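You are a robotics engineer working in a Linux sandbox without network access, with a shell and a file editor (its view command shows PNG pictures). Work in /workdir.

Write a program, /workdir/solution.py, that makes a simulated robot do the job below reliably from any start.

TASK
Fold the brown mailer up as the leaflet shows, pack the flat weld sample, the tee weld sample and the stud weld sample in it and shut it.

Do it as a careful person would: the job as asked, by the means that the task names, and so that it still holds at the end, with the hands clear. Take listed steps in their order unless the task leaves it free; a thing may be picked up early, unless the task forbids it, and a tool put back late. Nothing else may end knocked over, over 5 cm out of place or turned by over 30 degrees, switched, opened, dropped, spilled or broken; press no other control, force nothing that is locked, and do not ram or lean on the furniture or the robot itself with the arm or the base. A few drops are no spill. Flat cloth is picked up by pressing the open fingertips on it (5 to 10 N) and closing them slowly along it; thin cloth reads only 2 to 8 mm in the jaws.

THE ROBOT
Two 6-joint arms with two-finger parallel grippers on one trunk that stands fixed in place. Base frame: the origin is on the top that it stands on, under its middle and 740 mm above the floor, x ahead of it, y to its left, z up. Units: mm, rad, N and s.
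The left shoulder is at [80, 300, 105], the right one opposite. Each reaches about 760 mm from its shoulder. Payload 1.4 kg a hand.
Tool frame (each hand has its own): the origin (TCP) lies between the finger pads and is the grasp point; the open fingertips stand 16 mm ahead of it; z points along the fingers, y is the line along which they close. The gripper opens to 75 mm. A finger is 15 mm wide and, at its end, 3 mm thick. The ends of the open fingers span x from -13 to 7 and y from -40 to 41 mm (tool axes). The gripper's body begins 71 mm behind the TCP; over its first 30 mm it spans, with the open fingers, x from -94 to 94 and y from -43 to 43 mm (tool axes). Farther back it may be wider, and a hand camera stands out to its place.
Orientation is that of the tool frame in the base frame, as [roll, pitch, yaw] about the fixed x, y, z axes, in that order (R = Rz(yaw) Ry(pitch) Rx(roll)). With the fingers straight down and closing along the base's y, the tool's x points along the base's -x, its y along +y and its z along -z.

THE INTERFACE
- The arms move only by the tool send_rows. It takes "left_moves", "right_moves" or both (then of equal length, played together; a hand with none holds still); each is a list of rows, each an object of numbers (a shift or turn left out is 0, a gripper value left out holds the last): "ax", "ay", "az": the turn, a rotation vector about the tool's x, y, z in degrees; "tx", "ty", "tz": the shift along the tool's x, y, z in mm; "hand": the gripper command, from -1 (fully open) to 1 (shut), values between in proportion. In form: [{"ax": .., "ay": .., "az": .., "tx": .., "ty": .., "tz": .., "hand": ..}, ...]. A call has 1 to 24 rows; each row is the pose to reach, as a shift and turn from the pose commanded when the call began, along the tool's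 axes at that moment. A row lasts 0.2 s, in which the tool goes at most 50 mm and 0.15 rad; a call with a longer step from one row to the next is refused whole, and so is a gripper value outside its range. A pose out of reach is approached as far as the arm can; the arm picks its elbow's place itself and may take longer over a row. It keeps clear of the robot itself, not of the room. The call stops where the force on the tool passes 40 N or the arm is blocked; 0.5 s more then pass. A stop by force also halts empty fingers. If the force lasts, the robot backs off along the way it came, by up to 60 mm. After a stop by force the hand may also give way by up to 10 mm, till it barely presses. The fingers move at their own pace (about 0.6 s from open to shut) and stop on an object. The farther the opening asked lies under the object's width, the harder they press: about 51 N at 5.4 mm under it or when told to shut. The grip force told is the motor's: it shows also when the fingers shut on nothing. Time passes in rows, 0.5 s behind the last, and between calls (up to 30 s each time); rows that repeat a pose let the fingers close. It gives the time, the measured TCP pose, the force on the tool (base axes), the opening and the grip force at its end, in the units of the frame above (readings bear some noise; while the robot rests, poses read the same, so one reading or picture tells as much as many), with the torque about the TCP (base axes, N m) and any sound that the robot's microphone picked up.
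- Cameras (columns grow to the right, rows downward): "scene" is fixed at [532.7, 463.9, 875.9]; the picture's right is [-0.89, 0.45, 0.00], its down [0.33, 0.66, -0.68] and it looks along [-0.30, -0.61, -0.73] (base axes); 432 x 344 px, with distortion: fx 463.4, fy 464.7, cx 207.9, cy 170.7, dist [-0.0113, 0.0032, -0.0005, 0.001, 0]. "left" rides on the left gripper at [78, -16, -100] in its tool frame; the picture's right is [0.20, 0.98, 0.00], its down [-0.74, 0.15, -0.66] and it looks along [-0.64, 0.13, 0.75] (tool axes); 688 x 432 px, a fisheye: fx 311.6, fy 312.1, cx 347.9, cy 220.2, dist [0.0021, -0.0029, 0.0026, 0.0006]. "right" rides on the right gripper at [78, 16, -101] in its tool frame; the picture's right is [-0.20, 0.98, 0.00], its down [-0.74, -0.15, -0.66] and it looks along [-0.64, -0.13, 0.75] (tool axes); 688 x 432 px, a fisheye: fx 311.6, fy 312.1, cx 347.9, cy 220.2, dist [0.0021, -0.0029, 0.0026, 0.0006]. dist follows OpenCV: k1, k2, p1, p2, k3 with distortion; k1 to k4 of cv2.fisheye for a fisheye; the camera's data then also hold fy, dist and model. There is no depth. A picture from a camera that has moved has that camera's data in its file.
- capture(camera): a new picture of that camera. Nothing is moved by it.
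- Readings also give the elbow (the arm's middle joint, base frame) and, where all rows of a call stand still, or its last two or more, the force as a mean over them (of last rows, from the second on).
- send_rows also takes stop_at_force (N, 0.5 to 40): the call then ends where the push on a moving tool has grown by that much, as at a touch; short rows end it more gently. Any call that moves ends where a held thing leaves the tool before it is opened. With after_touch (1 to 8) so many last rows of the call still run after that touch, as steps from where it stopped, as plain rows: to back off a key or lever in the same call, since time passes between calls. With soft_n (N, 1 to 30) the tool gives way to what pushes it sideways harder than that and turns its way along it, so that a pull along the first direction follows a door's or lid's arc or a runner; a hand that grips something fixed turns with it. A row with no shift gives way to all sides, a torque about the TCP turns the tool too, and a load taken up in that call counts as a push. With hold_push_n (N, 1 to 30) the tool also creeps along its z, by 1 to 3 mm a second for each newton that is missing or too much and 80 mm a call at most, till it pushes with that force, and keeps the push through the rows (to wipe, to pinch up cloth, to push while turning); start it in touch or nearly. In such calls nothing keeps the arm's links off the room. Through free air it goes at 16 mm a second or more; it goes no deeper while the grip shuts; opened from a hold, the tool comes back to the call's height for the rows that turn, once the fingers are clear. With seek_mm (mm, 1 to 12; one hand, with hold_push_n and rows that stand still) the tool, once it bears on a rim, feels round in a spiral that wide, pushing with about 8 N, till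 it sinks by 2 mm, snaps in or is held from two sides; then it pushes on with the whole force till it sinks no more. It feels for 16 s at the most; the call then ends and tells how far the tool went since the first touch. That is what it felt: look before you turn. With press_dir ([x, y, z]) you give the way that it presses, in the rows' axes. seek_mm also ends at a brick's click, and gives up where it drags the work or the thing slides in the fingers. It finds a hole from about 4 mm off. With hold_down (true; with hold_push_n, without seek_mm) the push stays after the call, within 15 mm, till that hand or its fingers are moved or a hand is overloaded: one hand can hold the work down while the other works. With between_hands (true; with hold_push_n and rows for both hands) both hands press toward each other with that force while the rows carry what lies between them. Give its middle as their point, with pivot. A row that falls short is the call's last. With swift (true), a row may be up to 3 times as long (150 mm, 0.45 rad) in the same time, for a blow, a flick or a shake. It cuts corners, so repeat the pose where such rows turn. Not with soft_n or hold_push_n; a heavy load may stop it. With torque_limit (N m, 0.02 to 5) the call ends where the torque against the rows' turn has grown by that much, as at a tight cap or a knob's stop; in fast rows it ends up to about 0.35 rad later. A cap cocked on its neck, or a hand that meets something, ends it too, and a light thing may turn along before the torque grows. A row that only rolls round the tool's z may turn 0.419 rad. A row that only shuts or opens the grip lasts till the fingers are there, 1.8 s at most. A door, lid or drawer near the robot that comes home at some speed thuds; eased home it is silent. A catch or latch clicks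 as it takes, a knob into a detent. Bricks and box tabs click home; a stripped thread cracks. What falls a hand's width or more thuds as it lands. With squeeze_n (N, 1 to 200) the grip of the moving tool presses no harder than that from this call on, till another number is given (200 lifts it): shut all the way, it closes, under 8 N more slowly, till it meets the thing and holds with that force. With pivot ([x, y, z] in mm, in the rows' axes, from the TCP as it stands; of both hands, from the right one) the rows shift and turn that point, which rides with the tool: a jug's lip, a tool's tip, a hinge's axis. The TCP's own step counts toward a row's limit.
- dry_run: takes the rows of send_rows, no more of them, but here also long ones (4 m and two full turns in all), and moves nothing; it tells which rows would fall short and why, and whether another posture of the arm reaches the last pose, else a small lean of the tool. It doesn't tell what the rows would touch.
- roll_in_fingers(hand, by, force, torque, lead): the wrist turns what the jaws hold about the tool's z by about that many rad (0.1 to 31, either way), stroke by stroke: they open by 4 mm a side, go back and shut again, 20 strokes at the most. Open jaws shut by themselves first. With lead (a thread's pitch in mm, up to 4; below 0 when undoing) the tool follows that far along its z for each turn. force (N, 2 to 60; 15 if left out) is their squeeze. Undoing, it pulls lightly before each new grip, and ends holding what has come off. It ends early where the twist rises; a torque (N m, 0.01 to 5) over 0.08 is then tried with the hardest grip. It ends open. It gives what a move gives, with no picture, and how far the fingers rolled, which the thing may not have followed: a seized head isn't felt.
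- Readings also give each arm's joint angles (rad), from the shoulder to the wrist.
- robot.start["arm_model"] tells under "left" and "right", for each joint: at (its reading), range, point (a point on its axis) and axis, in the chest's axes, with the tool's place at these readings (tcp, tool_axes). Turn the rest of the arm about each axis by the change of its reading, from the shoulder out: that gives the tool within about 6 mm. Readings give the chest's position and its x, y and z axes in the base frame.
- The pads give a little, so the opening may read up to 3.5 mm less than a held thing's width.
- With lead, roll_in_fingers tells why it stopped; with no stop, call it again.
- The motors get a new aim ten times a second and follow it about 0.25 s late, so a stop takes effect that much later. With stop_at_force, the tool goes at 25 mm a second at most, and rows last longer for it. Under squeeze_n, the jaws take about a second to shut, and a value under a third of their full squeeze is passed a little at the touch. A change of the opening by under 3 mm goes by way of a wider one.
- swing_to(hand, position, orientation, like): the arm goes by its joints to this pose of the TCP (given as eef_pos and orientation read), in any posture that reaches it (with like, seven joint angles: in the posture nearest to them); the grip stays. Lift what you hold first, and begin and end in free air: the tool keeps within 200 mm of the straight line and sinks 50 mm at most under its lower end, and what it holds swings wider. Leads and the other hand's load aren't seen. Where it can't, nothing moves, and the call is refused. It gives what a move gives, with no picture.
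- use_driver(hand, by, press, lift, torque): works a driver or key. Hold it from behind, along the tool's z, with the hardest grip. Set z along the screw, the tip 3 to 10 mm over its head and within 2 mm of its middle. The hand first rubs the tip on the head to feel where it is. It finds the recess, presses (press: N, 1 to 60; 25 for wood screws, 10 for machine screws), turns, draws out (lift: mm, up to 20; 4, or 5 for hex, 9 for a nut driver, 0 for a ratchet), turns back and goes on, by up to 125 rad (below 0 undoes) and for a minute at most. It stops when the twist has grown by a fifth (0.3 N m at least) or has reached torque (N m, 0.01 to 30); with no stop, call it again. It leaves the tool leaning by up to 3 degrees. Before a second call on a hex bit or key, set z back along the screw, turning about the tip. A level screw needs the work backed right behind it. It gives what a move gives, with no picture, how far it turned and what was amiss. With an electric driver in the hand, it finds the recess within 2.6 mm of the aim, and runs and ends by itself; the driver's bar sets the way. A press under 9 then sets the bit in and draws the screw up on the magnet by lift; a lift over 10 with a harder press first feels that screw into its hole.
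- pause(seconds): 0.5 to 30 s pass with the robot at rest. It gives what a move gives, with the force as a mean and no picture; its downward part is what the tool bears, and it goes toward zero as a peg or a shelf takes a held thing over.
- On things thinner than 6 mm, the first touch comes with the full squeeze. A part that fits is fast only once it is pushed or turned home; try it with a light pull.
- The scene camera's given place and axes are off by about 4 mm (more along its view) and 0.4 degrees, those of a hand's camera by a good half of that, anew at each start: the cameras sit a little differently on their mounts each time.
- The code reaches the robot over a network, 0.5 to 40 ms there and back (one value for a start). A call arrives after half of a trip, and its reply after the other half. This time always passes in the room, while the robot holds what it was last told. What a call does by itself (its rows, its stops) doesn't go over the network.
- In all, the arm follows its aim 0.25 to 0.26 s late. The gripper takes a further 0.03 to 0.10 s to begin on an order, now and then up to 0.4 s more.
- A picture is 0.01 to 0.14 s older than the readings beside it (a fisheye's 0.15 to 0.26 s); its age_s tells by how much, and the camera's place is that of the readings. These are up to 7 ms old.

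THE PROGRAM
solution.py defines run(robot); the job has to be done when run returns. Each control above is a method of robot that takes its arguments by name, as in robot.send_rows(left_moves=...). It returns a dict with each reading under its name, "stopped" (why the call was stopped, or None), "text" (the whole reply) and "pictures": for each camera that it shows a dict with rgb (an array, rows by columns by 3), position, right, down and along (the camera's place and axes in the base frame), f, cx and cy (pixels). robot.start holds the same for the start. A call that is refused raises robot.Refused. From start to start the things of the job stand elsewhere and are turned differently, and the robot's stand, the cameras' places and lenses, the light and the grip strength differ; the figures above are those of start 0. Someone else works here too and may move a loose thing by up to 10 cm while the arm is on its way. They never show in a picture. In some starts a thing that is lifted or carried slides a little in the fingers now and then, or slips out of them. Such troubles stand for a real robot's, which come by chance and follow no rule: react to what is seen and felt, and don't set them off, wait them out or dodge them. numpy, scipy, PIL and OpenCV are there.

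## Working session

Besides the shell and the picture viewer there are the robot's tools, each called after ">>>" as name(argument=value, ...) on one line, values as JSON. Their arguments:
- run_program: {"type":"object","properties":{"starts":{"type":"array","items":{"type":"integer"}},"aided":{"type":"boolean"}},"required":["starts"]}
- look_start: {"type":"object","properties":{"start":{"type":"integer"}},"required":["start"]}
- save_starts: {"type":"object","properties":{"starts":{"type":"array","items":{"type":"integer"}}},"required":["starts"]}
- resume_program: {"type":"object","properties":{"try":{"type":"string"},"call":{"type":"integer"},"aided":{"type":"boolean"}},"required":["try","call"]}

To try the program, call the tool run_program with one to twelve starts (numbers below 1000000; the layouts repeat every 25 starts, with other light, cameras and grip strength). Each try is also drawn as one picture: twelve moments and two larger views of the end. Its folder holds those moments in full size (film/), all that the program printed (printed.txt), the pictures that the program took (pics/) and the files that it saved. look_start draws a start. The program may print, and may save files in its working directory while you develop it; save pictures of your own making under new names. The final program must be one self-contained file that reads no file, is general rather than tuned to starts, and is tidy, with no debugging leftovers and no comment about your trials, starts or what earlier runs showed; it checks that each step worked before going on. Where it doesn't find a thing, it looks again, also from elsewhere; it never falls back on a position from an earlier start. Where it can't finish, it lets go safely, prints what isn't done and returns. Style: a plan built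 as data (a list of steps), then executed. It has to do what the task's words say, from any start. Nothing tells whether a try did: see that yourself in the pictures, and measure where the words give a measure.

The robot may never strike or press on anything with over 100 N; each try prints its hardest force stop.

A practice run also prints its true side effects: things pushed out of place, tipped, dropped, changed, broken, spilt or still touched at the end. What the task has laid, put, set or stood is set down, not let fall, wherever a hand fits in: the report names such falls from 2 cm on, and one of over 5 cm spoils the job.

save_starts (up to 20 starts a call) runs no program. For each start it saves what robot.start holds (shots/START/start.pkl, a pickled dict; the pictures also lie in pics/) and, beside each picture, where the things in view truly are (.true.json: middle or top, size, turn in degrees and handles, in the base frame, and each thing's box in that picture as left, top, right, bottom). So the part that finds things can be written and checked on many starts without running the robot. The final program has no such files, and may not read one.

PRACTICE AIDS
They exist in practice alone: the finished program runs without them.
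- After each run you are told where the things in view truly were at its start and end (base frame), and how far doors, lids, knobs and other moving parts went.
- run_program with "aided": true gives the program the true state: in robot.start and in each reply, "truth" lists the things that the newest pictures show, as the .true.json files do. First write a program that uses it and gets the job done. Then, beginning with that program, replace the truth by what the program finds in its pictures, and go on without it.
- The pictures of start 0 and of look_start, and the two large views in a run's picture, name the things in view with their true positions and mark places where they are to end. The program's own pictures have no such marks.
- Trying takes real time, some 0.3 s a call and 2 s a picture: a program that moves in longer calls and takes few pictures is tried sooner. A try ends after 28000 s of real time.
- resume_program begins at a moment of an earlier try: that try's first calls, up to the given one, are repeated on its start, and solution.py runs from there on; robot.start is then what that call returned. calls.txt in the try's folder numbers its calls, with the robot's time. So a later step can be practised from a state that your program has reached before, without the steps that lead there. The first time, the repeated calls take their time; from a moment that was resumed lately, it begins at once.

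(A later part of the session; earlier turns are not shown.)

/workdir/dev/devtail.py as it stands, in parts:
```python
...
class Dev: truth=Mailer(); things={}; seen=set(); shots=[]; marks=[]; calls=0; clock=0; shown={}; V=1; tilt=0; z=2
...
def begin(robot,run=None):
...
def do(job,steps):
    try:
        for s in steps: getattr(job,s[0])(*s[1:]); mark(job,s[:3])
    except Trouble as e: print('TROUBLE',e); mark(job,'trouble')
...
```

```bash
cd /workdir; cat src/e_view.py src/f_eyes.py src/h_pack.py
```

```text
# ---------------------------------------------------------------- pictures

class View:
    """A picture, its lens and the spheres that may block it. Points are given in the camera's axes: right, down, along."""

    def __init__(self, picture, blockers=POLE):
        self.blockers = blockers
        self.rgb = picture["rgb"].astype(np.float32)
        self.focus = np.array([picture["f"], picture["fy"]])
        self.middle = np.array([picture["cx"], picture["cy"]])
        self.bend, self.fisheye = picture["dist"], picture["model"] == "fisheye"
        axes = np.array([picture["right"], picture["down"], picture["along"]]).T
        u, _, v = np.linalg.svd(axes)
        self.given = rigid(u @ v, picture["position"])
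        self.grey = self.rgb.mean(2)
        self.level = np.log(self.grey + 6)
        self.slopes = {}
        warmth = cv2.GaussianBlur(3 * self.rgb[..., 0] - 2 * self.rgb[..., 2], (0, 0), 1)
        dark = (warmth < 0.68 * np.percentile(self.grey, 70)).astype(np.uint8)
        dark = cv2.morphologyEx(dark, cv2.MORPH_OPEN, np.ones((9, 9) if self.fisheye else (4, 4), np.uint8))
        self.usable = 1 - cv2.dilate(dark, np.ones((9, 9), np.uint8)).astype(np.float32)

    def pixels(self, points):
        x, y, z = np.moveaxis(points, -1, 0)
        k = self.bend
        if self.fisheye:
            off = np.hypot(x, y) + 1e-9
            angle = np.arctan2(off, z)
            square = np.minimum(angle ** 2, 2)
            scale = angle * (1 + square * (k[0] + square * (k[1] + square * (k[2] + square * k[3])))) / off
            u, v = x * scale, y * scale
        else:
            x, y = x / np.maximum(z, 1), y / np.maximum(z, 1)
            square = np.minimum(x * x + y * y, 2)
            scale = 1 + square * (k[0] + square * (k[1] + square * k[4]))
            u = x * scale + 2 * k[2] * x * y + k[3] * (square + 2 * x * x)
            v = y * scale + k[2] * (square + 2 * y * y) + 2 * k[3] * x * y
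        return np.stack([u, v], -1) * self.focus + self.middle

    @staticmethod
    def sample(image, pixels):
        """An image's values at pixels, zero outside it."""
        flat = pixels.reshape(-1, 2).astype(np.float32)
        grid = np.resize(flat, (len(flat) // 512 + 1, 512, 2))
        values = cv2.remap(image, grid, None, cv2.INTER_LINEAR).reshape(-1, *image.shape[2:])
        return values[:len(flat)].reshape(*pixels.shape[:-1], *image.shape[2:])

    def slope(self, pixels, normals, blur):
        """The step in log brightness at pixels, across lines with these normals."""
        if blur not in self.slopes:
            smooth = cv2.GaussianBlur(self.level, (0, 0), blur)
            self.slopes[blur] = np.dstack(np.gradient(smooth)[::-1]) * 2.5 * np.hypot(blur, 1)
        return (self.sample(self.slopes[blur], pixels) * normals).sum(-1)

    def fingertip(self, near):
        """The pixel of the fingertip's end near a pixel, or None where it doesn't stand out."""
        left, top = np.round(near - 20).astype(int)
        patch = cv2.resize(cv2.GaussianBlur(self.grey, (0, 0), 0.7)[top:top + 41, left:left + 41], None, fx=4, fy=4)
        finger, behind = np.percentile(patch[110:], 8), np.median(patch[:80])
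        _, labels, sizes, _ = cv2.connectedComponentsWithStats((patch < (finger + behind) / 2).astype(np.uint8))
        if behind < 1.5 * finger or len(sizes) < 2:
            return None
        rows, columns = np.nonzero(labels == 1 + sizes[1:, cv2.CC_STAT_AREA].argmax())
        end = rows < rows.min() + 12
        if rows.min() < 8 or np.ptp(columns[end]) > 56:
            return None
        return (np.array([columns[end].mean(), rows.min()]) - 1.5) / 4 + (left, top)


def make_marks():
    """Points along the flat blank's edges: (panel, panel across the edge or -1, x, y, outward x, outward y)."""
    names, marks = list(PANELS), []
    shapes = [np.float32(PANELS[name][3]) for name in names]
    for index, shape in enumerate(shapes):
        corners = shape if cv2.contourArea(shape, True) > 0 else shape[::-1]
        for a, b in zip(corners, np.roll(corners, -1, 0)):
            n, along = int(np.linalg.norm(b - a) / 5), unit(b - a)
            out = np.array([along[1], -along[0]])
            for point in (a + (b - a) * (i + 0.5) / n for i in range(n)):
                across = next((k for k, outline in enumerate(shapes) if k != index
                               and cv2.pointPolygonTest(outline, tuple(point + 3.5 * out), False) >= 0), -1)
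                if across < 0 or PANELS[names[across]][0] != names[index]:
                    marks.append((index, across, *point, *out))
    return np.array(marks)


def outline(mailer):
    """Where the marks now are."""
    flat = np.c_[MARKS[:, 2:4], np.full(len(MARKS), CARD / 2), np.ones(len(MARKS))]
    return np.einsum("nij,nj->ni", mailer.panels[OWNER, :3], flat)


def lineage(name):
    return [] if name == "floor" else [name] + lineage(PANELS[name][0])


def covered(frames, eye, points):
    """Which points the mailer's panels, in these frames, hide from an eye."""
    hidden = np.zeros(len(points), bool)
    for name, flat in zip(PANELS, np.linalg.inv(frames)):
        start, ends = apply(flat, eye), apply(flat, points)
        part = (CARD / 2 - start[2]) / (ends[:, 2] - start[2] + 1e-9)
        met = (start + part[:, None] * (ends - start))[:, :2]
        inside = (met @ HULLS[name][:, :2].T + HULLS[name][:, 2]).max(1) < 1.5
        hidden |= inside & (part > 0) & (part < 1) & (np.abs(ends[:, 2] - CARD / 2) > 2.5)
    return hidden


def shadowed(spheres, eye, points):
    """Which points these spheres hide from an eye."""
    middles = spheres[:, :3] - eye
    clear = np.linalg.norm(middles, axis=1) > spheres[:, 3] + 22
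    lengths = np.linalg.norm(points - eye, axis=1)[:, None]
    reach = (points - eye) / lengths @ middles[clear].T
    miss = (middles[clear] ** 2).sum(1) - reach ** 2
    return ((reach > 0) & (reach < lengths) & (miss < (spheres[clear, 3] + 1.5) ** 2)).any(1)


def nudge(values):
    """A small shift (mm) and turn (degrees) as a frame."""
    return rigid(rotation(np.radians(values[3:])), values[:3])


def twist(point, axis):
    """Turn and shift at the origin for one degree about an axis."""
    return np.radians(np.r_[axis, np.cross(point, axis)])


def nudges(frame):
    """The twists that go with a nudge's six values in a frame."""
    axes = frame[:3, :3].T
    return np.vstack([np.c_[0 * axes, axes], [twist(frame[:3, 3], axis) for axis in axes]])


MARKS = make_marks()
OWNER, ACROSS = MARKS[:, 0].astype(int), MARKS[:, 1].astype(int)
IS_CREASE = np.array([k >= 0 and PANELS[list(PANELS)[i]][0] == list(PANELS)[k] for i, k in zip(OWNER, ACROSS)])
HULLS = {name: ConvexHull(panel[3]).equations for name, panel in PANELS.items()}
HANGS_ON = np.array([[hinge in lineage(name) for hinge in HINGES] for name in PANELS])

# What the pictures tell, and how well it is known beforehand (mm, degrees).
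UNKNOWNS = {"place": [30, 30, 8], "angles": [0.2] * len(HINGES), "scene": [4] * 3 + [0.4] * 3,
            "shake": [0.3] * 3 + [0.07] * 3}
for side in HANDS:
    UNKNOWNS |= {side: [2] * 3 + [0.25] * 3, side + " joints": [1, 1, 1, 2.7, 2.7, 2.7],
                 side + " play": [0.05, 0.05, 0.05, 0.2, 0.2, 0.2], side + " footing": [50] * 3 + [0.3, 0.4, 0.01]}
FOOTING_PITCH = -0.9
ENDS = np.cumsum([len(spread) for spread in UNKNOWNS.values()])
PART = {name: np.arange(end - len(spread), end) for (name, spread), end in zip(UNKNOWNS.items(), ENDS)}


class Eyes:
    """A Kalman filter over the mailer's place and folds and the arms' and cameras' errors, fed by edges."""

    def __init__(self, rig):
        self.rig = rig
        self.state = np.zeros(ENDS[-1])
        self.doubt = np.diag(np.concatenate(list(UNKNOWNS.values())) ** 2)
        self.posture = {hand: arm.joints for hand, arm in rig.arms.items()}
        self.random = np.random.default_rng(0)
        self.support = {}
        for hand, arm in rig.arms.items():
            self.state[PART[hand + " footing"][4]] = FOOTING_PITCH
            tcp, twists = self.tool(hand)
            self.measure(arm.tcp[:3, 3] - tcp[:3, 3], (np.cross(twists[:, :3], tcp[:3, 3]) + twists[:, 3:]).T, 1.5)
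        self.tell_arms()

    @property
    def mailer(self):
        return Mailer(self.state[PART["place"]], dict(zip(HINGES, self.state[PART["angles"]])))

    def forget(self, indices, values, spreads):
        self.state[indices] = values
        self.doubt[indices, :] = self.doubt[:, indices] = 0
        self.doubt[indices, indices] = np.square(spreads)

    def measure(self, misses, moves, noise):
        """Takes in measurements, given how far the state misses them and how each unknown moves them."""
        gain = self.doubt @ moves.T @ np.linalg.inv(moves @ self.doubt @ moves.T + noise ** 2 * np.eye(len(misses)))
        self.state += gain @ misses
        self.doubt -= gain @ moves @ self.doubt

    def expect(self, name, angle, spread=8):
        """A crease has been worked and should now stand at about this angle."""
        self.forget([PART["angles"][HINGES.index(name)]], angle, spread)

    def loosen(self, names, spread):
        """These creases may have given a little."""
        for index in (PART["angles"][HINGES.index(name)] for name in names):
            self.doubt[index, index] += spread ** 2

    def spread(self, name):
        index = PART["angles"][HINGES.index(name)]
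        return np.sqrt(self.doubt[index, index])

    def disturb(self, mm=3, degrees=1.2):
        """The mailer has been touched, so it may have slid."""
        self.doubt[PART["place"], PART["place"]] += np.square([mm, mm, degrees])

    def carried(self, motion, mm=4, degrees=2):
        """The mailer has gone along with a hand."""
        frame, place = motion @ self.mailer.frame, self.mailer.place
        yaw = np.degrees(np.arctan2(frame[1, 0], frame[0, 0]))
        self.state[PART["place"]] = *frame[:2, 3], place[2] + wrap(yaw - place[2])
        self.disturb(mm, degrees)

    def tool(self, hand):
        """The tool's true frame, and how each unknown moves it."""
        arm, twists = self.rig.arms[hand], np.zeros((len(self.state), 6))
        errors = np.radians(self.state[PART[hand + " joints"]] + self.state[PART[hand + " play"]])
        tcp, points, axes = arm.chain(arm.joints + errors + arm.sag(arm.joints))
        footing = nudge(self.state[PART[hand + " footing"]])
        twists[PART[hand + " joints"]] = twists[PART[hand + " play"]] = list(map(twist, apply(footing, points), axes))
        twists[PART[hand + " footing"]] = nudges(footing)
        return footing @ tcp, twists

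    def camera(self, view, name):
        """The camera's true frame, and how each unknown moves it."""
        frame, twists = view.given, np.zeros((len(self.state), 6))
        if name in HANDS:
            tcp, twists = self.tool(name)
            frame = tcp @ inverse(self.rig.arms[name].tcp) @ frame
        frame = frame @ nudge(self.state[PART[name]] + self.state[PART["shake"]])
        twists[PART[name]] = twists[PART["shake"]] = nudges(frame)
        return frame, twists

    def edges(self, view, name, panels=np.ones(len(PANELS), bool)):
        """The mailer's edges that should show: points, their pixels and how the unknowns move these."""
        mailer, (camera, twists) = self.mailer, self.camera(view, name)
        frames, eye = mailer.panels, camera[:3, 3]
        own, next_to = frames[OWNER], frames[ACROSS]
        flat = np.c_[MARKS[:, 2:4], np.full(len(MARKS), CARD / 2), np.ones(len(MARKS))]
        points, beside = (np.einsum("nij,nj->ni", f, flat)[:, :3] for f in (own, next_to))
        out, face = np.einsum("nij,nj->ni", own[:, :3, :2], MARKS[:, 4:]), own[:, :3, 2]
        along, sight = np.cross(face, out), eye - points
        front, next_front = (np.sign((sight * f[:, :3, 2]).sum(1))[:, None] for f in (own, next_to))
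        bend = np.degrees(np.arccos((face * next_to[:, :3, 2]).sum(1).clip(-1, 1)))
        narrow = np.array([panel[:3] in ("top", "inn") for panel in PANELS])[OWNER]
        scored = IS_CREASE & (bend < 10) & (front[:, 0] > 0) & ~narrow
        folded = IS_CREASE & (bend > 30)
        cut = ~IS_CREASE & ((ACROSS < 0) | (np.linalg.norm(points - beside, axis=1) > 6))
        thick = cut & ((sight * out).sum(1) > 0)
        lift = np.where(folded[:, None], (front * face + next_front * next_to[:, :3, 2]) * 0.75, front * face)
        points = points + CARD / 2 * lift * ~thick[:, None]

        def pixels(p):
            return view.pixels(apply(inverse(camera), p))

        at = pixels(points)
        flow = np.stack([pixels(points + step) - at for step in np.eye(3)], -1)
        tangent = np.einsum("nij,nj->ni", flow, along)
        scale = view.focus[0] / np.linalg.norm(sight, axis=1)
        normals = tangent[:, ::-1] * (1, -1) / np.linalg.norm(tangent, axis=1)[:, None]
        pull = np.einsum("ni,nij->nj", normals, flow)
        widths = thick * CARD * np.abs((pull * face).sum(1)) + scored * 6 * np.abs((pull * out).sum(1))
        shown = ((scored & (widths > 3) | folded | cut) & (view.sample(view.usable, at) > 0.9) & (points[:, 2] > -1)
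                 & (np.linalg.norm(tangent, axis=1) > 0.35 * scale) & panels[OWNER])
        shown[shown] = ~covered(frames, eye, points[shown]) & ~shadowed(view.blockers, eye, points[shown])
        wrench = np.c_[np.cross(points, pull), pull]
        moves = -wrench @ twists.T
        moves[:, PART["place"]] = np.c_[pull[:, :2], wrench @ twist(mailer.frame[:3, 3], UP)]
        creases = [mailer.crease(hinge) for hinge in HINGES]
        moves[:, PART["angles"]] = wrench @ np.array([twist(c[:3, 3], -c[:3, 1]) for c in creases]).T * HANGS_ON[OWNER]
        noise = np.hypot(0.7, scale * np.select([cut, scored], [0.4, 0.7], 1.2))
        return SimpleNamespace(**{key: value[shown] for key, value in dict(
            points=points, out=out, at=at, normals=normals, widths=widths, scored=scored, cut=cut, moves=moves,
            noise=noise, owner=OWNER).items()})

    @staticmethod
    def matches(view, edges, windows):
        """For each edge point the four strongest edges across it: their offsets in pixels and strengths."""
        offsets = np.arange(-windows.max() - 1, windows.max() + 1.1, 0.5)
        normals = edges.normals[:, None]
        line = edges.at[:, None] + normals * offsets[:, None]
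        half = normals * np.maximum(edges.widths, 2)[:, None, None] / 2

        tangents = normals[..., ::-1] * (1, -1)

        def slope(pixels, blur):
            return sum(view.slope(pixels + k * tangents, normals, blur) for k in (-2, 0, 2)) / 3

        def band(fall, rise):
            return np.sqrt(np.maximum(-fall, 0) * np.maximum(rise, 0))

        step = np.abs(slope(line, 0.9)) / 0.1
        score = band(slope(line - half, 2.5), slope(line + half, 2.5))
        flutes = np.sort([band(*(view.slope(line + side * 0.8 * half + k * tangents, normals, 0.9) for side in (-1, 1)))
                          for k in (-4, -2, 0, 2, 4)], axis=0)[-2] / np.where(edges.widths < 3, 0.07, 0.14)[:, None]
        thick = np.maximum(flutes, np.minimum(step, np.where(edges.widths < 3, 1.2, 0.5)[:, None]))
        strength = np.where(edges.scored[:, None], np.minimum(score / 0.022, 1 + score),
                            np.where(edges.widths[:, None] > 1, thick, step)) * view.sample(view.usable, line)
        peaks = (strength >= maximum_filter1d(strength, 7)) & (strength > 0.45) & (np.abs(offsets) < windows[:, None])
        best = np.argsort(-strength * peaks, axis=1)[:, :4]
        return offsets[best], np.take_along_axis(np.minimum(strength, 1.3) / 1.3 * peaks, best, 1)

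    def roughly(self, view, name, prior, share):
        """Draws many guesses at the unknowns and closes in on those that put most edges on edges."""
        edges = self.edges(view, name)
        values, vectors = np.linalg.eigh(self.doubt)
        root = vectors * np.sqrt(values.clip(1e-9))
        _, sizes, ways = np.linalg.svd(edges.moves @ root, full_matrices=False)
        ways = ways[:max(1, (sizes > 5).sum())].T
        effect = np.float32(edges.moves @ root @ ways)
        lead = ways.T @ np.linalg.solve(root, self.state - prior)
        offsets, strengths = map(np.float32, self.matches(
            view, edges, (3 * share * np.linalg.norm(effect, axis=1) + 4).clip(0, 70)))
        guesses = self.random.normal(0, 1.2 * share, (2500, ways.shape[1]))
        for _ in range(7):
            moved = np.float32(guesses) @ effect.T
            blur = np.maximum(0.3 * moved.std(0), 1.5)
            fit = np.max([s / (1 + ((moved - o) / blur) ** 2) for o, s in zip(offsets.T, strengths.T)], 0)
            order = np.argsort(((guesses + lead) ** 2).sum(1) - fit.sum(1))[:40]
            best = guesses[order]
            guesses = best[self.random.integers(0, 40, 900) * self.random.integers(1, 41, 900) // 40]
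            guesses = guesses + self.random.normal(0, 0.6 / np.sqrt(40), (900, 40)) @ (best - best.mean(0))
        self.state += root @ ways @ best[:10].mean(0)

    def swing(self, view, name, hinge, prior):
        """Tries a crease at all its likely angles and keeps the one that puts most edges on edges."""
        index, spread = PART["angles"][HINGES.index(hinge)], self.spread(hinge)
        loose = [k for k, h in enumerate(HINGES) if self.spread(h) > 4 and h not in lineage(hinge)]
        counted = HANGS_ON[:, HINGES.index(hinge)] & ~HANGS_ON[:, loose].any(1)
        best = []
        for angle in prior[index] + np.arange(-3.5 * spread, 3.5 * spread, 2.5):
            self.state[index] = angle
            edges = self.edges(view, name, counted)
            support = -((angle - prior[index]) / spread) ** 2 / 2
            if len(edges.at):
                offsets, strengths = self.matches(view, edges, 3 * edges.noise + 1)
                support += np.sum((strengths / (1 + (offsets / (2 * edges.noise[:, None])) ** 2)).max(1) - 0.3)
            best.append((support, angle))
        self.state[index] = max(best)[1]

    def finely(self, view, name, prior, window):
        """One robust least-squares step. Gives the edges, which of them were found, and the new doubt."""
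        edges = self.edges(view, name)
        offsets, strengths = self.matches(view, edges, window * edges.noise + 1)
        nearest = (strengths / (1 + (offsets / window) ** 2)).argmax(1)[:, None]
        offsets, strengths = (np.take_along_axis(a, nearest, 1)[:, 0] for a in (offsets, strengths))
        known, step = np.linalg.inv(self.doubt), np.zeros(len(prior))
        for slack in (window / 2, window / 3, 1):
            misses = (offsets - edges.moves @ step) / edges.noise
            weights = strengths / (1 + (misses / slack) ** 2) ** 2
            share = np.bincount(edges.owner, np.abs(misses) + 9 * (strengths == 0) < 2 * slack)[edges.owner]
            weights *= (share > 0.45 * np.bincount(edges.owner)[edges.owner] + 2) / (2 * edges.noise) ** 2
            doubt = np.linalg.inv(known + edges.moves.T * weights @ edges.moves)
            step = doubt @ (edges.moves.T @ (weights * offsets) + known @ (prior - self.state))
        self.state += step
        return edges, (strengths > 0) & (np.abs(misses) < 1.5), (doubt + doubt.T) / 2

    def fit(self, view, name, prior, share=1.0):
        """Fits the mailer to a picture. Gives False, and is back at the prior, where it doesn't match."""
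        loose = [hinge for hinge in HINGES if self.spread(hinge) > 4]
        stages = [(self.roughly, prior, share), (self.roughly, prior, 0.35 * share)]
        stages += [(self.swing, hinge, prior) for hinge in loose]
        for stage, *values in stages + [(self.finely, prior, window) for window in (5, 3, 2.5)]:
            if len(self.edges(view, name).at) < 30:
                self.state = prior
                return False
            result = stage(view, name, *values)
        edges, found, doubt = result
        self.support = {panel: (found[edges.owner == k].sum(), (edges.owner == k).sum())
                        for k, panel in enumerate(PANELS)}
        if found[edges.cut].mean() < 0.7 if edges.cut.sum() > 15 else found.mean() < 0.8:
            self.state = prior
            return False
        self.doubt = doubt
        return True

    def search(self, view, name, mm, degrees):
        """Looks for the mailer far from where it was, in a plan view of the picture."""
        camera, mailer, cell = self.camera(view, name)[0], self.mailer, 3
        points = outline(mailer)
        along = np.einsum("nij,nj->ni", mailer.panels[OWNER, :3, :2], MARKS[:, :3:-1] * (-1, 1))
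        use = ((ACROSS < 0) | IS_CREASE & (points[:, 2] > 20)) & (np.abs(along[:, 2]) < 0.3)
        use &= ~covered(mailer.panels, camera[:3, 3], points)
        arms, along, layers = (points - mailer.frame[:3, 3])[use], along[use], np.round(points[use, 2] / 12)
        n, margin = mm // cell, 310 // cell
        steps = np.arange(-n - margin, n + margin + 1) * cell
        ground = np.stack(np.meshgrid(steps + mailer.place[0], steps + mailer.place[1], indexing="ij"), -1)
        maps = {}
        for layer in np.unique(layers):
            plane = np.dstack([ground, np.full(ground.shape[:2], 12 * layer + 2)])
            at = view.pixels(apply(inverse(camera), plane))
            level = cv2.GaussianBlur(view.sample(view.level, at), (0, 0), 0.9)
            usable = cv2.erode(view.sample(view.usable, at), np.ones((5, 5), np.uint8))
            dx, dy = np.gradient(level)
            for k in range(12):
                across, lengthwise = (np.abs(dx * cosd(15 * k + a) + dy * sind(15 * k + a)) for a in (90, 0))
                edge = np.float32(np.minimum((across - lengthwise) / 0.04, 1).clip(0) * usable)
                edge = cv2.dilate(edge, np.ones((3, 3), np.uint8))
                maps[layer, k] = edge - cv2.blur(edge, (15, 15))
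        best = []
        for yaw in np.arange(-degrees, degrees + 1, 3):
            cells = np.round(apply(turn(UP, yaw), arms)[:, :2] / cell).astype(int) + margin
            bins = np.round((np.degrees(np.arctan2(along[:, 1], along[:, 0])) + yaw) / 15).astype(int) % 12
            score = sum(maps[layer, k][i:i + 2 * n + 1, j:j + 2 * n + 1]
                        for (i, j), layer, k in list(zip(cells, layers, bins))[::2])
            i, j = np.unravel_index(score.argmax(), score.shape)
            best.append((score.max(), (i - n) * cell, (j - n) * cell, yaw))
        return mailer.place + max(best)[1:]

    def locate(self, view, name, mm, degrees):
        """Fits the mailer to a picture after a wide search. A small shift is put down to the camera."""
        state, doubt = self.state.copy(), self.doubt.copy()
        place = self.search(view, name, mm, degrees)
        self.state[PART["place"]] = place
        moves = self.edges(view, name).moves
        seen = moves @ (self.state - state)
        step = np.linalg.solve(np.linalg.inv(doubt) + moves.T @ moves / 900, moves.T @ seen / 900)
        if step @ np.linalg.solve(doubt, step) + np.sum((seen - moves @ step) ** 2) / 900 < (50 if self.unaimed(name) else 16):
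            self.state, prior = state + step, state
        else:
            self.forget(PART["place"], place, [30, 30, 8])
            prior = self.state.copy()
        if self.fit(view, name, prior, 0.5 if self.unaimed(name) else 0.25):
            return True
        self.state, self.doubt = state, doubt
        return False

    def unaimed(self, name):
        return name in HANDS and np.trace(self.doubt[np.ix_(*[PART[name + " joints"]] * 2)]) > 18

    def see_fingers(self, view, hand):
        """Learns from the open fingertips' pixels how the camera sits on its hand."""
        arm = self.rig.arms[hand]
        for sign in (-1, 1):
            tip = apply(inverse(view.given) @ arm.tcp, (6.5, sign * (arm.width / 2 + 1.5), 15.5))
            mount = self.state[PART[hand]]
            at = [view.pixels(apply(inverse(nudge(mount + step)), tip)) for step in np.vstack([np.zeros(6), np.eye(6)])]
            seen = view.fingertip(at[0])
            if seen is not None:
                moves = np.zeros((2, len(self.state)))
                moves[:, PART[hand]] = (at[1:] - at[0]).T
                self.measure(seen - at[0], moves, 0.7)

    def age(self, name):
        """Lets the passing errors fade as the arm moves, and the folded creases creep."""
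        self.forget(PART["shake"], 0, UNKNOWNS["shake"])
        bent = PART["angles"][np.abs(self.state[PART["angles"]]) > 3]
        self.doubt[bent, bent] += 1
        if name in HANDS:
            joints, play = self.rig.arms[name].joints, PART[name + " play"]
            kept = np.exp(-np.linalg.norm(joints - self.posture[name]) / 0.8)
            self.posture[name] = joints
            self.state[play] *= kept
            self.doubt[play, :] *= kept
            self.doubt[:, play] *= kept
            self.doubt[play, play] += (1 - kept ** 2) * np.square(UNKNOWNS[name + " play"])

    def tell_arms(self):
        for hand, arm in self.rig.arms.items():
            before = arm.tip()
            arm.offsets = np.radians(self.state[PART[hand + " joints"]] + self.state[PART[hand + " play"]])
            arm.footing = nudge(self.state[PART[hand + " footing"]])
            arm.goal = arm.tip() @ inverse(before) @ arm.goal

    def take(self, name):
        self.rig.wait(0.5)
        self.age(name)
        return View(self.rig.robot.capture(camera=name)["pictures"][name], self.rig.spheres())

    def look(self, name):
        """Takes a picture and fits the mailer to it. Gives whether that worked."""
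        view = self.take(name)
        seen = not self.unaimed(name) and self.fit(view, name, self.state.copy()) or self.locate(view, name, 120, 30)
        self.tell_arms()
        return seen

    def carry(self, hand, name, goal):
        """Sets a sample down at a place."""
        rig, (across, weight) = self.rig, SAMPLES[name]
        hold = pose((0, 0, 5), -UP, np.array([1.0, 0, 0]))
        hold = hold @ rig.choose({0: [self.eyes.samples[name] @ hold, goal @ hold]}, [hand])[2]
        rig.make_way(hand, [self.eyes.samples[name] @ hold, goal @ hold])
        rig.travel(hand, shift(z=70) @ self.eyes.samples[name] @ hold, across + 30, over=100)
        self.eyes.look(hand)
        grasp = self.eyes.samples[name] @ hold
        rig.move(hand, [shift(z=28) @ grasp], rest=1)
        rig.move(hand, [grasp], mm=12, rest=1)
        rig.settle(hand, 2)
        width = rig.grip(hand, 0)
        rig.move(hand, [shift(z=20) @ grasp], push=weight * UP, mm=10)
        rig.travel(hand, shift(z=20) @ goal @ hold, over=80, push=weight * UP)
        self.eyes.look(hand)
        rig.move(hand, [goal @ hold], mm=6, rest=2)
        rig.grip(hand, across + 20)
        rig.rise(hand, 70)
        self.eyes.look(hand)
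```

```bash
cd /workdir; ls dev; cat dev/devtail.py dev/mk2 dev/fake2 dev/log dev/mont dev/ol.py; cat /tmp/e1.py; cat /tmp/t11.py
```

```text
body.py
cam.py
cheat.py
devtail.py
fake
fake2
fit0.py
fit1.py
free028.pkl
kfit.py
kin.py
last
lib0.py
log
mk
mk2
mont
off.py
ol.py
truepic.py

# ================= DEV =================
import pickle, os
np.set_printoptions(suppress=True, precision=1, linewidth=200)
LOG=open('log.txt','w')
def print(*a): LOG.write(' '.join(str(x) for x in a)+'\n'); LOG.flush()
NAMES={'front wall':'front','back wall':'back','lid':'lid','tuck flap':'tuck'}
for _s,_n in(('+','right'),('-','left')): NAMES.update({f'{_n} lid wing':'wing'+_s,f'{_n} back ear':'back ear'+_s,f'{_n} front ear':'front ear'+_s,f'{_n} outer wall':'outer'+_s,f'{_n} wall top':'top'+_s,f'{_n} inner wall':'inner'+_s})
CAL={3:dict(right=[0.37,-0.35,1.4,-0.36,0.23,0.03],left=[-1.03,1.58,-1.44,4.2,3.87,0.97])}
class Dev: truth=Mailer(); things={}; seen=set(); shots=[]; marks=[]; calls=0; clock=0; shown={}; V=1; tilt=0; z=2
def note_truth(r):
    if 'truth' not in r: return
    Dev.seen=set()
    place,angles=Dev.truth.place,Dev.truth.angles
    for t in r['truth']:
        n=t['name'].replace('brown mailer ',''); Dev.things[n]=t
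        if n in NAMES: angles[NAMES[n]]=t['now']; Dev.seen.add(NAMES[n])
        if n=='brown mailer': place=np.array([*t['centre'][:2],t['yaw']],float); Dev.tilt=t['tilt']; Dev.z=t['centre'][2]; Dev.seen.add('floor')
    Dev.truth=Mailer(place,angles)
def changes():
    out=[]; p=Dev.truth.place; o=Dev.shown.get('p')
    if o is None or np.hypot(*(p-o)[:2])>1.5 or abs(p[2]-o[2])>1.5: Dev.shown['p']=p.copy(); out.append('M%d,%d,%d'%tuple(p))
    if Dev.tilt>1 or Dev.z>3: out.append(f't{Dev.tilt}z{Dev.z:.0f}')
    for n,a in Dev.truth.angles.items():
        if abs(a-Dev.shown.get(n,0))>1.9: Dev.shown[n]=a; out.append(f"{n.replace('front ear','fe').replace('back ear','be')}={a:.0f}")
    return ' '.join(out)
def I(v): return ','.join('%d'%round(x) for x in v)
_take=Rig.take
def take(s,r):
    Dev.reply=r; Dev.calls+=1; Dev.clock=r['clock']; note_truth(r); n=len(s.sounds); _take(s,r)
    odd=[(k,v) for k,v in r.items() if not k.startswith(('left_','right_','chest','clock','text','stopped','truth','pictures','stops so')) and 'allow a turn' not in k]
    if odd: print('  ',odd)
    return r
Rig.take=take
_send=Rig.send
def send(s,hand,frames,width=None,**o):
    a=s.arms[hand]; g=a.goal; stop=_send(s,hand,frames,width,**o); M=inverse(Dev.truth.frame); c=changes()
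    gap=clearance(s.arms['left'].spheres(),s.arms['right'].spheres())
    if Dev.V>1 or c or stop or gap<10: print(Dev.calls,hand[0],I(apply(M,g[:3,3])),'e',I(M[:3,:3]@(a.tip()[:3,3]-g[:3,3])),'F',I(M[:3,:3]@a.force),'w%.1f'%a.width,c,'GAP%d'%gap if gap<10 else '',('STOP '+stop[:90]) if stop else '')
    return stop
Rig.send=send
_wait=Rig.wait
def wait(s,t): _wait(s,t); c=changes(); c and print(Dev.calls,'wait',c)
Rig.wait=wait
def mark(job,label):
    rig=job.rig; label and print('==',Dev.calls,label,'t=%.0f'%Dev.clock)
    Dev.marks.append(dict(calls=Dev.calls,clock=Dev.clock,label=label,arms={h:dict(a.__dict__) for h,a in rig.arms.items()},push=dict(rig.push),eyes={k:v for k,v in job.eyes.__dict__.items() if k!='rig'},job={k:v for k,v in job.__dict__.items() if k not in('rig','eyes')},truth=(Dev.truth.place.copy(),dict(Dev.truth.angles)),things=dict(Dev.things)))
    Dev.marks[-1]=pickle.loads(pickle.dumps(Dev.marks[-1])); pickle.dump(Dev.marks,open('marks.pkl','wb'))
def begin(robot,run=None):
    import glob
    if run: robot.start.setdefault('arm_model',pickle.load(open('/workdir/shots/%d/start.pkl'%(int(run.split('start')[1])%25),'rb'))['arm_model'])
    note_truth(robot.start); job=Dev.job=Job(robot)
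    if run:
        m=[m for m in pickle.load(open(f'/workdir/runs/{run}/marks.pkl','rb')) if abs(m['clock']-robot.start['clock'])<.3][-1]
        for h,a in job.rig.arms.items(): a.__dict__.update(m['arms'][h])
        job.rig.push=m['push']; job.eyes.__dict__.update(m['eyes']); job.__dict__.update(m['job']); Dev.calls=m['calls']; Dev.truth=Mailer(*m['truth']); Dev.things=m['things']; note_truth(robot.start); Dev.clock=m['clock']; changes()
    return job
def do(job,steps):
    try:
        for s in steps: getattr(job,s[0])(*s[1:]); mark(job,s[:3])
    except Trouble as e: print('TROUBLE',e); mark(job,'trouble')
def _samples(s):
    out={}
    for n in('flat','tee','stud'):
        t=Dev.things.get(n+' weld sample')
        if t: out[n]=shift(z=max(0,t['foot_top_z'][0]))@planar(*t['centre'][:2],t['yaw']+(90 if n=='tee' else 0))
    return out
if not hasattr(Eyes,'find_sample'): Eyes.samples=property(_samples)
def etake(s,cam):
    rig=s.rig; rig.wait(0.5); s.age(cam); r=rig.robot.capture(camera=cam); Dev.calls+=1; note_truth(r); v=View(r['pictures'][cam],rig.spheres())
    Dev.shots.append(dict(call=Dev.calls,cam=cam,pic={k:v for k,v in r['pictures'][cam].items() if k!='rgb'},q={h:a.joints.copy() for h,a in rig.arms.items()},w={h:a.width for h,a in rig.arms.items()},truth=(Dev.truth.place.copy(),dict(Dev.truth.angles)),seen=set(Dev.seen),things=dict(Dev.things),prior=(s.state.copy(),s.doubt.copy())))
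    pickle.dump(Dev.shots,open('shots.pkl','wb')); return v
Eyes.take=etake
_look=Eyes.look
def look(s,cam,*a,**k):
    ok=_look(s,cam,*a,**k); m=s.mailer; T=Dev.truth; Dev.shots[-1]['post']=(s.state.copy(),ok)
    bad=' '.join('%s:%.0f/%.0f'%(n,m.angles[n],T.angles[n]) for n in HINGES if n in Dev.seen and abs(m.angles[n]-T.angles[n])>2.5)
    d=m.place-T.place; d[2]=wrap(d[2])
    print(Dev.calls,'look',cam[0],'' if ok else 'FAILED','%d/%d'%tuple(np.sum(list(s.support.values()) or [(0,0)],0)),'d',I(d),bad,changes()); mark(Dev.job,None); return ok
Eyes.look=look
#!/bin/bash
# mk2 [cheat] < experiment : solution.py = src + dev tail + experiment
cd /workdir; cat src/[a-y]_*.py dev/devtail.py $([ -n "$1" ] && echo dev/cheat.py) - > solution.py; python3 -m py_compile solution.py
#!/usr/bin/env python3
# fake2 start [run call]: offline pass of solution.py with a perfect robot and blind eyes; prints margins per step
import sys,os,pickle,json,glob,numpy as np
os.makedirs('/tmp/fake',exist_ok=True); os.chdir('/tmp/fake')
G={'__name__':'x'}; exec(compile(open('/workdir/solution.py').read(),'solution.py','exec'),G); globals().update({k:v for k,v in G.items() if k not in('print','__name__')})
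n=int(sys.argv[1]); st=pickle.load(open(f'/workdir/shots/{n%25}/start.pkl','rb')); T={}
for f in glob.glob(f'/workdir/shots/{n%25}/pics/*.true.json'):
    t=json.load(open(f)); T.update({x['name']:x for x in (t if isinstance(t,list) else t['things'])})
st['truth']=list(T.values())
class R:
    Refused=Exception
    def __init__(s):
        s.start=st; s.a={h:Arm(st,h) for h in HANDS}; s.clock=0; s.pics=0; s.reset()
        if len(sys.argv)>2:
            m=[m for m in pickle.load(open(glob.glob(f'/workdir/runs/{sys.argv[2]}*/marks.pkl')[0],'rb')) if m['calls']==int(sys.argv[3])][-1]
            for h in HANDS: s.a[h].__dict__.update(m['arms'][h])
            s.clock=m['clock']; s.start=dict(st,**s.reply()); s.start.pop('truth')
    def reset(s): s.w=dict(gap=999,pole=999,table=999,short=0)
    def reply(s):
        r=dict(clock=s.clock,stopped=None,text='')
        for h,a in s.a.items():
            q=np.zeros(7); q[JOINTS]=a.joints; t=a.chain(a.joints)[0]
            r.update({h+'_eef_pos':t[:3,3],h+'_orientation':Rotation.from_matrix(t[:3,:3]).as_euler('xyz'),h+'_joint angles':q,h+'_width':a.width,h+'_contact_force':np.zeros(3),h+'_wrist_torque':np.zeros(3),h+'_finger_force':0})
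        return r
    def send_rows(s,left_moves=None,right_moves=None,**o):
        M={h:m for h,m in(('left',left_moves),('right',right_moves)) if m}; c0={h:s.a[h].commanded for h in M}
        for i in range(len(list(M.values())[0])):
            for h in M:
                a=s.a[h]; m=M[h][i]; t=c0[h]@rigid(rotation(np.radians([m['ax'],m['ay'],m['az']])),[m['tx'],m['ty'],m['tz']]); d=apart(a.commanded,t); assert d[0]<=50 and d[1]<8.59,d
                a.commanded=t; q=a.solve(t,a.joints)[0]; a.joints=np.clip(q,a.range[:,0],a.range[:,1]); s.w['short']=max(s.w['short'],np.degrees(abs(q-a.joints).max()))
                if 'hand' in m: a.width=max(2.5,37.5*(1-m['hand']))+(9 if 14==o.get('squeeze_n') else 0)
                a.offsets=JOB[0].rig.arms[h].offsets; S=a.spheres(); s.w['pole']=min(s.w['pole'],clearance(S,POLE)); Z=S[:-2][S[:-2,3]>7]; s.w['table']=min(s.w['table'],(Z[:,2]-Z[:,3]).min())
            s.w['gap']=min(s.w['gap'],clearance(s.a['left'].spheres(),s.a['right'].spheres())); s.clock+=.2
        s.clock+=.5; return s.reply()
    def pause(s,seconds): s.clock+=seconds; return s.reply()
    def capture(s,camera): s.pics+=1; return dict(pictures=st['pictures'])
JOB=[]; _init=Job.__init__
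def init(s,r): _init(s,r); JOB.append(s)
Job.__init__=init; r=R()
def look(s,cam,*a,**k): r.pics+=1; Dev.truth=s.mailer; return True
def locate(s,*a): s.state[:3]=Dev.truth.place; return True
Eyes.look=look; Eyes.locate=locate; Eyes.fit=lambda *a:True
_prise=Job.prise
Job.prise=lambda *a:_prise(*a)*0+(9 if a[4]<4 else 22)
if len(sys.argv)==2: Eyes.see_fingers=lambda *a:None
def mark(job,label): print(Dev.calls,label,'t=%.0f pics=%d'%(r.clock,r.pics),{k:round(v) for k,v in r.w.items()}); r.reset()
G['mark']=mark; G['print']=lambda *a:print(*a) if str(a[0]).startswith(('TROU','#')) else None
G['FAKE']=1; G['run'](r)
#!/bin/bash
d=$(ls -d /workdir/runs/* | tail -1); cat $d/log.txt | sed 's/  */ /g' | cut -c1-200 | tail -${1:-150}; tail -8 $d/printed.txt; echo $d
#!/usr/bin/env python3
# mont cols scale files... -> /tmp/m.png
import sys,cv2,numpy as np,os
c=int(sys.argv[1]); s=float(sys.argv[2]); ims=[]
for f in sys.argv[3:]:
    im=cv2.imread(f); im=cv2.resize(im,None,fx=s,fy=s,interpolation=cv2.INTER_AREA if s<1 else cv2.INTER_CUBIC)
    cv2.putText(im,os.path.basename(f)[:-4],(3,14),0,0.5,(0,255,255),1); ims.append(im)
H=max(i.shape[0] for i in ims); W=max(i.shape[1] for i in ims); r=-(-len(ims)//c)
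out=np.zeros((H*r,W*c,3),np.uint8)
for k,i in enumerate(ims): out[k//c*H:k//c*H+i.shape[0],k%c*W:k%c*W+i.shape[1]]=i
cv2.imwrite('/tmp/m.png',out)
# offline helpers
import glob,pickle,json,time,sys
exec(''.join(open(f).read() for f in sorted(glob.glob('/workdir/src/[a-y]_*.py'))))
np.set_printoptions(suppress=True,precision=1,linewidth=200)
class FakeRobot:
    def __init__(s,start): s.start=pickle.load(open(f'/workdir/shots/{start%25}/start.pkl','rb'))
def truth0(start):
    T={}
    for f in glob.glob(f'/workdir/shots/{start}/pics/*.true.json'):
        t=json.load(open(f)); t=t if isinstance(t,list) else t['things']
        T.update({x['name']:x for x in t})
    return T
def draw(eyes,view,name):
    im=np.ascontiguousarray(view.rgb[...,::-1].astype(np.uint8)); e=eyes.edges(view,name)
    if len(e.at):
        o,s=eyes.matches(view,e,1.5*e.noise+.6)
        for a,f,c in zip(e.at,s.max(1)>0,e.cut): cv2.circle(im,tuple(int(v) for v in np.round(a*8)),7,((0,255,0) if c else (255,200,0)) if f else (0,0,255),-1,cv2.LINE_AA,3)
    return im
def grid(ims,c,s=1):
    ims=[cv2.resize(i,None,fx=s,fy=s,interpolation=cv2.INTER_AREA) for i in ims]; H=max(i.shape[0] for i in ims); W=max(i.shape[1] for i in ims); out=np.zeros((H*-(-len(ims)//c),W*c,3),np.uint8)
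    for k,i in enumerate(ims): out[k//c*H:k//c*H+i.shape[0],k%c*W:k%c*W+i.shape[1]]=i
    cv2.imwrite('/tmp/m.png',out)
def loadrun(run):
    d=glob.glob(f'/workdir/runs/{run}*')[0]; S=pickle.load(open(d+'/shots.pkl','rb'))
    F=sorted([f for f in glob.glob(d+'/pics/*.png') if '/000_' not in f],key=lambda f:int(f.split('/')[-1].split('_')[0]))[-len(S):]
    for s,f in zip(S,F): s['pic']['rgb']=cv2.imread(f)[...,::-1].copy()
    return int(d.split('start')[-1]),S
def setarms(rig,s):
    for h,a in rig.arms.items(): a.joints=s['q'][h]; a.width=s['w'][h]; a.tcp=a.chain(a.joints)[0]
def run(robot):
    job=begin(robot); Dev.V=1
    S=[('find_mailer',),('survey','right'),('survey','left')]
    if job.eyes.samples['flat'][1,3]<300: S+=[('carry','left','flat',planar(265,385,0)),('carry','left','tee',planar(270,325,0))]
    S+=[('raise_flap','front',50),('drag',(334,8,108)),('raise_flap','front',80),('raise_flap','tuck',80),('raise_flap','wing+',75),('raise_flap','wing-',75),
        ('drag',(256,-100,72)),('raise_flap','inner+',75),('drag',(256,100,108)),('raise_flap','inner-',75),('drag',(270,0,112))]
    do(job,S)
exec(open('/workdir/dev/ol.py').read())
job=Job(FakeRobot(3)); rig=job.rig; e=job.eyes
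def test(place,name,ang,end=151,hands=HANDS):
    e.state[:3]=place
    for k in HINGES: e.expect(k,ang.get(k,0))
    names,length,inside,spots=FLAPS[name]; crease=job.mailer.crease(name); ob=job.obstacles(*names); best=[]
    for h in hands:
     for at in spots[:2]:
      for k,f in enumerate((np.eye(4),HALF_TURN)):
        tips=[astride(crease, at, -3, 75, inside), astride(crease, at, 46, 55, inside),clasp(crease, at, 100, length - 20), clasp(crease, at, end, length - 20)]
        best.append((rig.room(h,[t@f for t in tips],ob),h[0],at,k))
    return max(best)
A=dict(front=88); B=dict(A,**{k+s:42 for k in('top','inner') for s in '+-'})
for name,h,ys,xs,yaws,ang in(('inner+','right',(-100,-70,-40,-10),(170,195,220),(70,80,90,100),A),('tuck','left',(-20,10,40),(320,345),(100,108,116),B),('wing+','right',(-20,10,40),(320,345),(100,108,116),dict(B,tuck=88)),('wing-','left',(-20,10,40),(320,345),(100,108,116),dict(B,tuck=88,**{'wing+':88}))):
    print(name,yaws)
    for x in xs:
        for y in ys: print('  ',x,y,['%3d %s%+d/%d'%test((x,y,w),name,ang,hands=[h]) for w in yaws])
```

```bash
cd /workdir; cat > /tmp/e1.py <<'E'
def run(robot):
    job=begin(robot); Dev.V=1
    S=[('find_mailer',),('survey','right'),('survey','left')]
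    A,B,C,D=(195,-65,85),(195,65,95),(330,20,116),(335,30,110)
    S+=[('raise_flap','front',50),('drag',A),('raise_flap','front',80),('drag',A,25),('raise_flap','inner+',75),('drag',B),('raise_flap','inner-',75),
        ('drag',C),('raise_flap','tuck',80),('drag',D,25),('raise_flap','wing+',75),('drag',D,25),('raise_flap','wing-',75),('drag',(270,0,112))]
    do(job,S)
E
dev/mk2 < /tmp/e1.py; for s in 7 5 19; do dev/fake2 $s; done
```

```text
2 ('find_mailer',) t=0 pics=1 {'gap': 999, 'pole': 999, 'table': 999, 'short': 0}
9 ('survey', 'right') t=17 pics=5 {'gap': 56, 'pole': 16, 'table': 113, 'short': 0}
13 ('survey', 'left') t=33 pics=8 {'gap': 90, 'pole': 23, 'table': 114, 'short': 0}
TROUBLE the front doesn't stay up
85 trouble t=150 pics=16 {'gap': 262, 'pole': 73, 'table': -3, 'short': 0}
2 ('find_mailer',) t=0 pics=1 {'gap': 999, 'pole': 999, 'table': 999, 'short': 0}
9 ('survey', 'right') t=15 pics=5 {'gap': 74, 'pole': 46, 'table': 113, 'short': 0}
14 ('survey', 'left') t=31 pics=9 {'gap': 115, 'pole': 49, 'table': 112, 'short': 0}
TROUBLE the front doesn't stay up
86 trouble t=147 pics=17 {'gap': 212, 'pole': 93, 'table': -5, 'short': 0}
2 ('find_mailer',) t=0 pics=1 {'gap': 999, 'pole': 999, 'table': 999, 'short': 0}
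8 ('survey', 'right') t=14 pics=5 {'gap': 71, 'pole': 24, 'table': 113, 'short': 0}
13 ('survey', 'left') t=28 pics=9 {'gap': 90, 'pole': 73, 'table': 112, 'short': 0}
TROUBLE the front doesn't stay up
85 trouble t=145 pics=17 {'gap': 256, 'pole': 155, 'table': -4, 'short': 0}
```

```bash
cd /workdir; sed -i 's/(9 if a\[4\]<4 else 22)/(20 if a[4]<4 else 36)/' dev/fake2; for s in 7 5 19; do dev/fake2 $s; done
```

```text
2 ('find_mailer',) t=0 pics=1 {'gap': 999, 'pole': 999, 'table': 999, 'short': 0}
9 ('survey', 'right') t=17 pics=5 {'gap': 56, 'pole': 16, 'table': 113, 'short': 0}
13 ('survey', 'left') t=33 pics=8 {'gap': 90, 'pole': 23, 'table': 114, 'short': 0}
44 ('raise_flap', 'front', 50) t=93 pics=12 {'gap': 262, 'pole': 73, 'table': -3, 'short': 0}
53 ('drag', (195, -65, 85)) t=104 pics=13 {'gap': 130, 'pole': 126, 'table': 75, 'short': 0}
67 ('raise_flap', 'front', 80) t=139 pics=15 {'gap': 97, 'pole': 8, 'table': 22, 'short': 0}
67 ('drag', (195, -65, 85), 25) t=139 pics=15 {'gap': 999, 'pole': 999, 'table': 999, 'short': 0}
99 ('raise_flap', 'inner+', 75) t=204 pics=19 {'gap': 83, 'pole': 57, 'table': -29, 'short': 0}
109 ('drag', (195, 65, 95)) t=223 pics=20 {'gap': 102, 'pole': 87, 'table': 76, 'short': 0}
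140 ('raise_flap', 'inner-', 75) t=286 pics=24 {'gap': 78, 'pole': 57, 'table': -29, 'short': 0}
148 ('drag', (330, 20, 116)) t=297 pics=25 {'gap': 96, 'pole': 89, 'table': 75, 'short': 0}
180 ('raise_flap', 'tuck', 80) t=362 pics=29 {'gap': 75, 'pole': 15, 'table': -7, 'short': 0}
180 ('drag', (335, 30, 110), 25) t=362 pics=29 {'gap': 999, 'pole': 999, 'table': 999, 'short': 0}
213 ('raise_flap', 'wing+', 75) t=432 pics=33 {'gap': 80, 'pole': 16, 'table': -6, 'short': 0}
213 ('drag', (335, 30, 110), 25) t=432 pics=33 {'gap': 999, 'pole': 999, 'table': 999, 'short': 0}
246 ('raise_flap', 'wing-', 75) t=502 pics=37 {'gap': 82, 'pole': 21, 'table': -28, 'short': 0}
254 ('drag', (270, 0, 112)) t=513 pics=38 {'gap': 99, 'pole': 119, 'table': 75, 'short': 0}
2 ('find_mailer',) t=0 pics=1 {'gap': 999, 'pole': 999, 'table': 999, 'short': 0}
9 ('survey', 'right') t=15 pics=5 {'gap': 74, 'pole': 46, 'table': 113, 'short': 0}
14 ('survey', 'left') t=31 pics=9 {'gap': 115, 'pole': 49, 'table': 112, 'short': 0}
45 ('raise_flap', 'front', 50) t=93 pics=13 {'gap': 210, 'pole': 33, 'table': -5, 'short': 0}
54 ('drag', (195, -65, 85)) t=103 pics=14 {'gap': 130, 'pole': 126, 'table': 75, 'short': 0}
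58 ('raise_flap', 'front', 80) t=112 pics=15 {'gap': 139, 'pole': 127, 'table': 105, 'short': 0}
58 ('drag', (195, -65, 85), 25) t=112 pics=15 {'gap': 999, 'pole': 999, 'table': 999, 'short': 0}
91 ('raise_flap', 'inner+', 75) t=178 pics=19 {'gap': 83, 'pole': 57, 'table': -29, 'short': 0}
101 ('drag', (195, 65, 95)) t=197 pics=20 {'gap': 102, 'pole': 87, 'table': 76, 'short': 0}
132 ('raise_flap', 'inner-', 75) t=260 pics=24 {'gap': 78, 'pole': 57, 'table': -29, 'short': 0}
140 ('drag', (330, 20, 116)) t=271 pics=25 {'gap': 96, 'pole': 89, 'table': 75, 'short': 0}
172 ('raise_flap', 'tuck', 80) t=336 pics=29 {'gap': 74, 'pole': 15, 'table': -7, 'short': 0}
172 ('drag', (335, 30, 110), 25) t=336 pics=29 {'gap': 999, 'pole': 999, 'table': 999, 'short': 0}
205 ('raise_flap', 'wing+', 75) t=407 pics=33 {'gap': 79, 'pole': 16, 'table': -6, 'short': 0}
205 ('drag', (335, 30, 110), 25) t=407 pics=33 {'gap': 999, 'pole': 999, 'table': 999, 'short': 0}
238 ('raise_flap', 'wing-', 75) t=476 pics=37 {'gap': 82, 'pole': 21, 'table': -28, 'short': 0}
246 ('drag', (270, 0, 112)) t=487 pics=38 {'gap': 99, 'pole': 119, 'table': 75, 'short': 0}
2 ('find_mailer',) t=0 pics=1 {'gap': 999, 'pole': 999, 'table': 999, 'short': 0}
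8 ('survey', 'right') t=14 pics=5 {'gap': 71, 'pole': 24, 'table': 113, 'short': 0}
13 ('survey', 'left') t=28 pics=9 {'gap': 90, 'pole': 73, 'table': 112, 'short': 0}
44 ('raise_flap', 'front', 50) t=91 pics=13 {'gap': 219, 'pole': 87, 'table': -4, 'short': 0}
53 ('drag', (195, -65, 85)) t=101 pics=14 {'gap': 130, 'pole': 126, 'table': 75, 'short': 0}
57 ('raise_flap', 'front', 80) t=110 pics=15 {'gap': 139, 'pole': 127, 'table': 105, 'short': 0}
57 ('drag', (195, -65, 85), 25) t=110 pics=15 {'gap': 999, 'pole': 999, 'table': 999, 'short': 0}
90 ('raise_flap', 'inner+', 75) t=176 pics=19 {'gap': 83, 'pole': 57, 'table': -29, 'short': 0}
100 ('drag', (195, 65, 95)) t=195 pics=20 {'gap': 102, 'pole': 87, 'table': 76, 'short': 0}
131 ('raise_flap', 'inner-', 75) t=258 pics=24 {'gap': 78, 'pole': 57, 'table': -29, 'short': 0}
139 ('drag', (330, 20, 116)) t=269 pics=25 {'gap': 96, 'pole': 89, 'table': 75, 'short': 0}
171 ('raise_flap', 'tuck', 80) t=334 pics=29 {'gap': 74, 'pole': 15, 'table': -7, 'short': 0}
171 ('drag', (335, 30, 110), 25) t=334 pics=29 {'gap': 999, 'pole': 999, 'table': 999, 'short': 0}
204 ('raise_flap', 'wing+', 75) t=404 pics=33 {'gap': 79, 'pole': 16, 'table': -6, 'short': 0}
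204 ('drag', (335, 30, 110), 25) t=404 pics=33 {'gap': 999, 'pole': 999, 'table': 999, 'short': 0}
237 ('raise_flap', 'wing-', 75) t=474 pics=37 {'gap': 82, 'pole': 21, 'table': -28, 'short': 0}
245 ('drag', (270, 0, 112)) t=485 pics=38 {'gap': 99, 'pole': 119, 'table': 75, 'short': 0}
```

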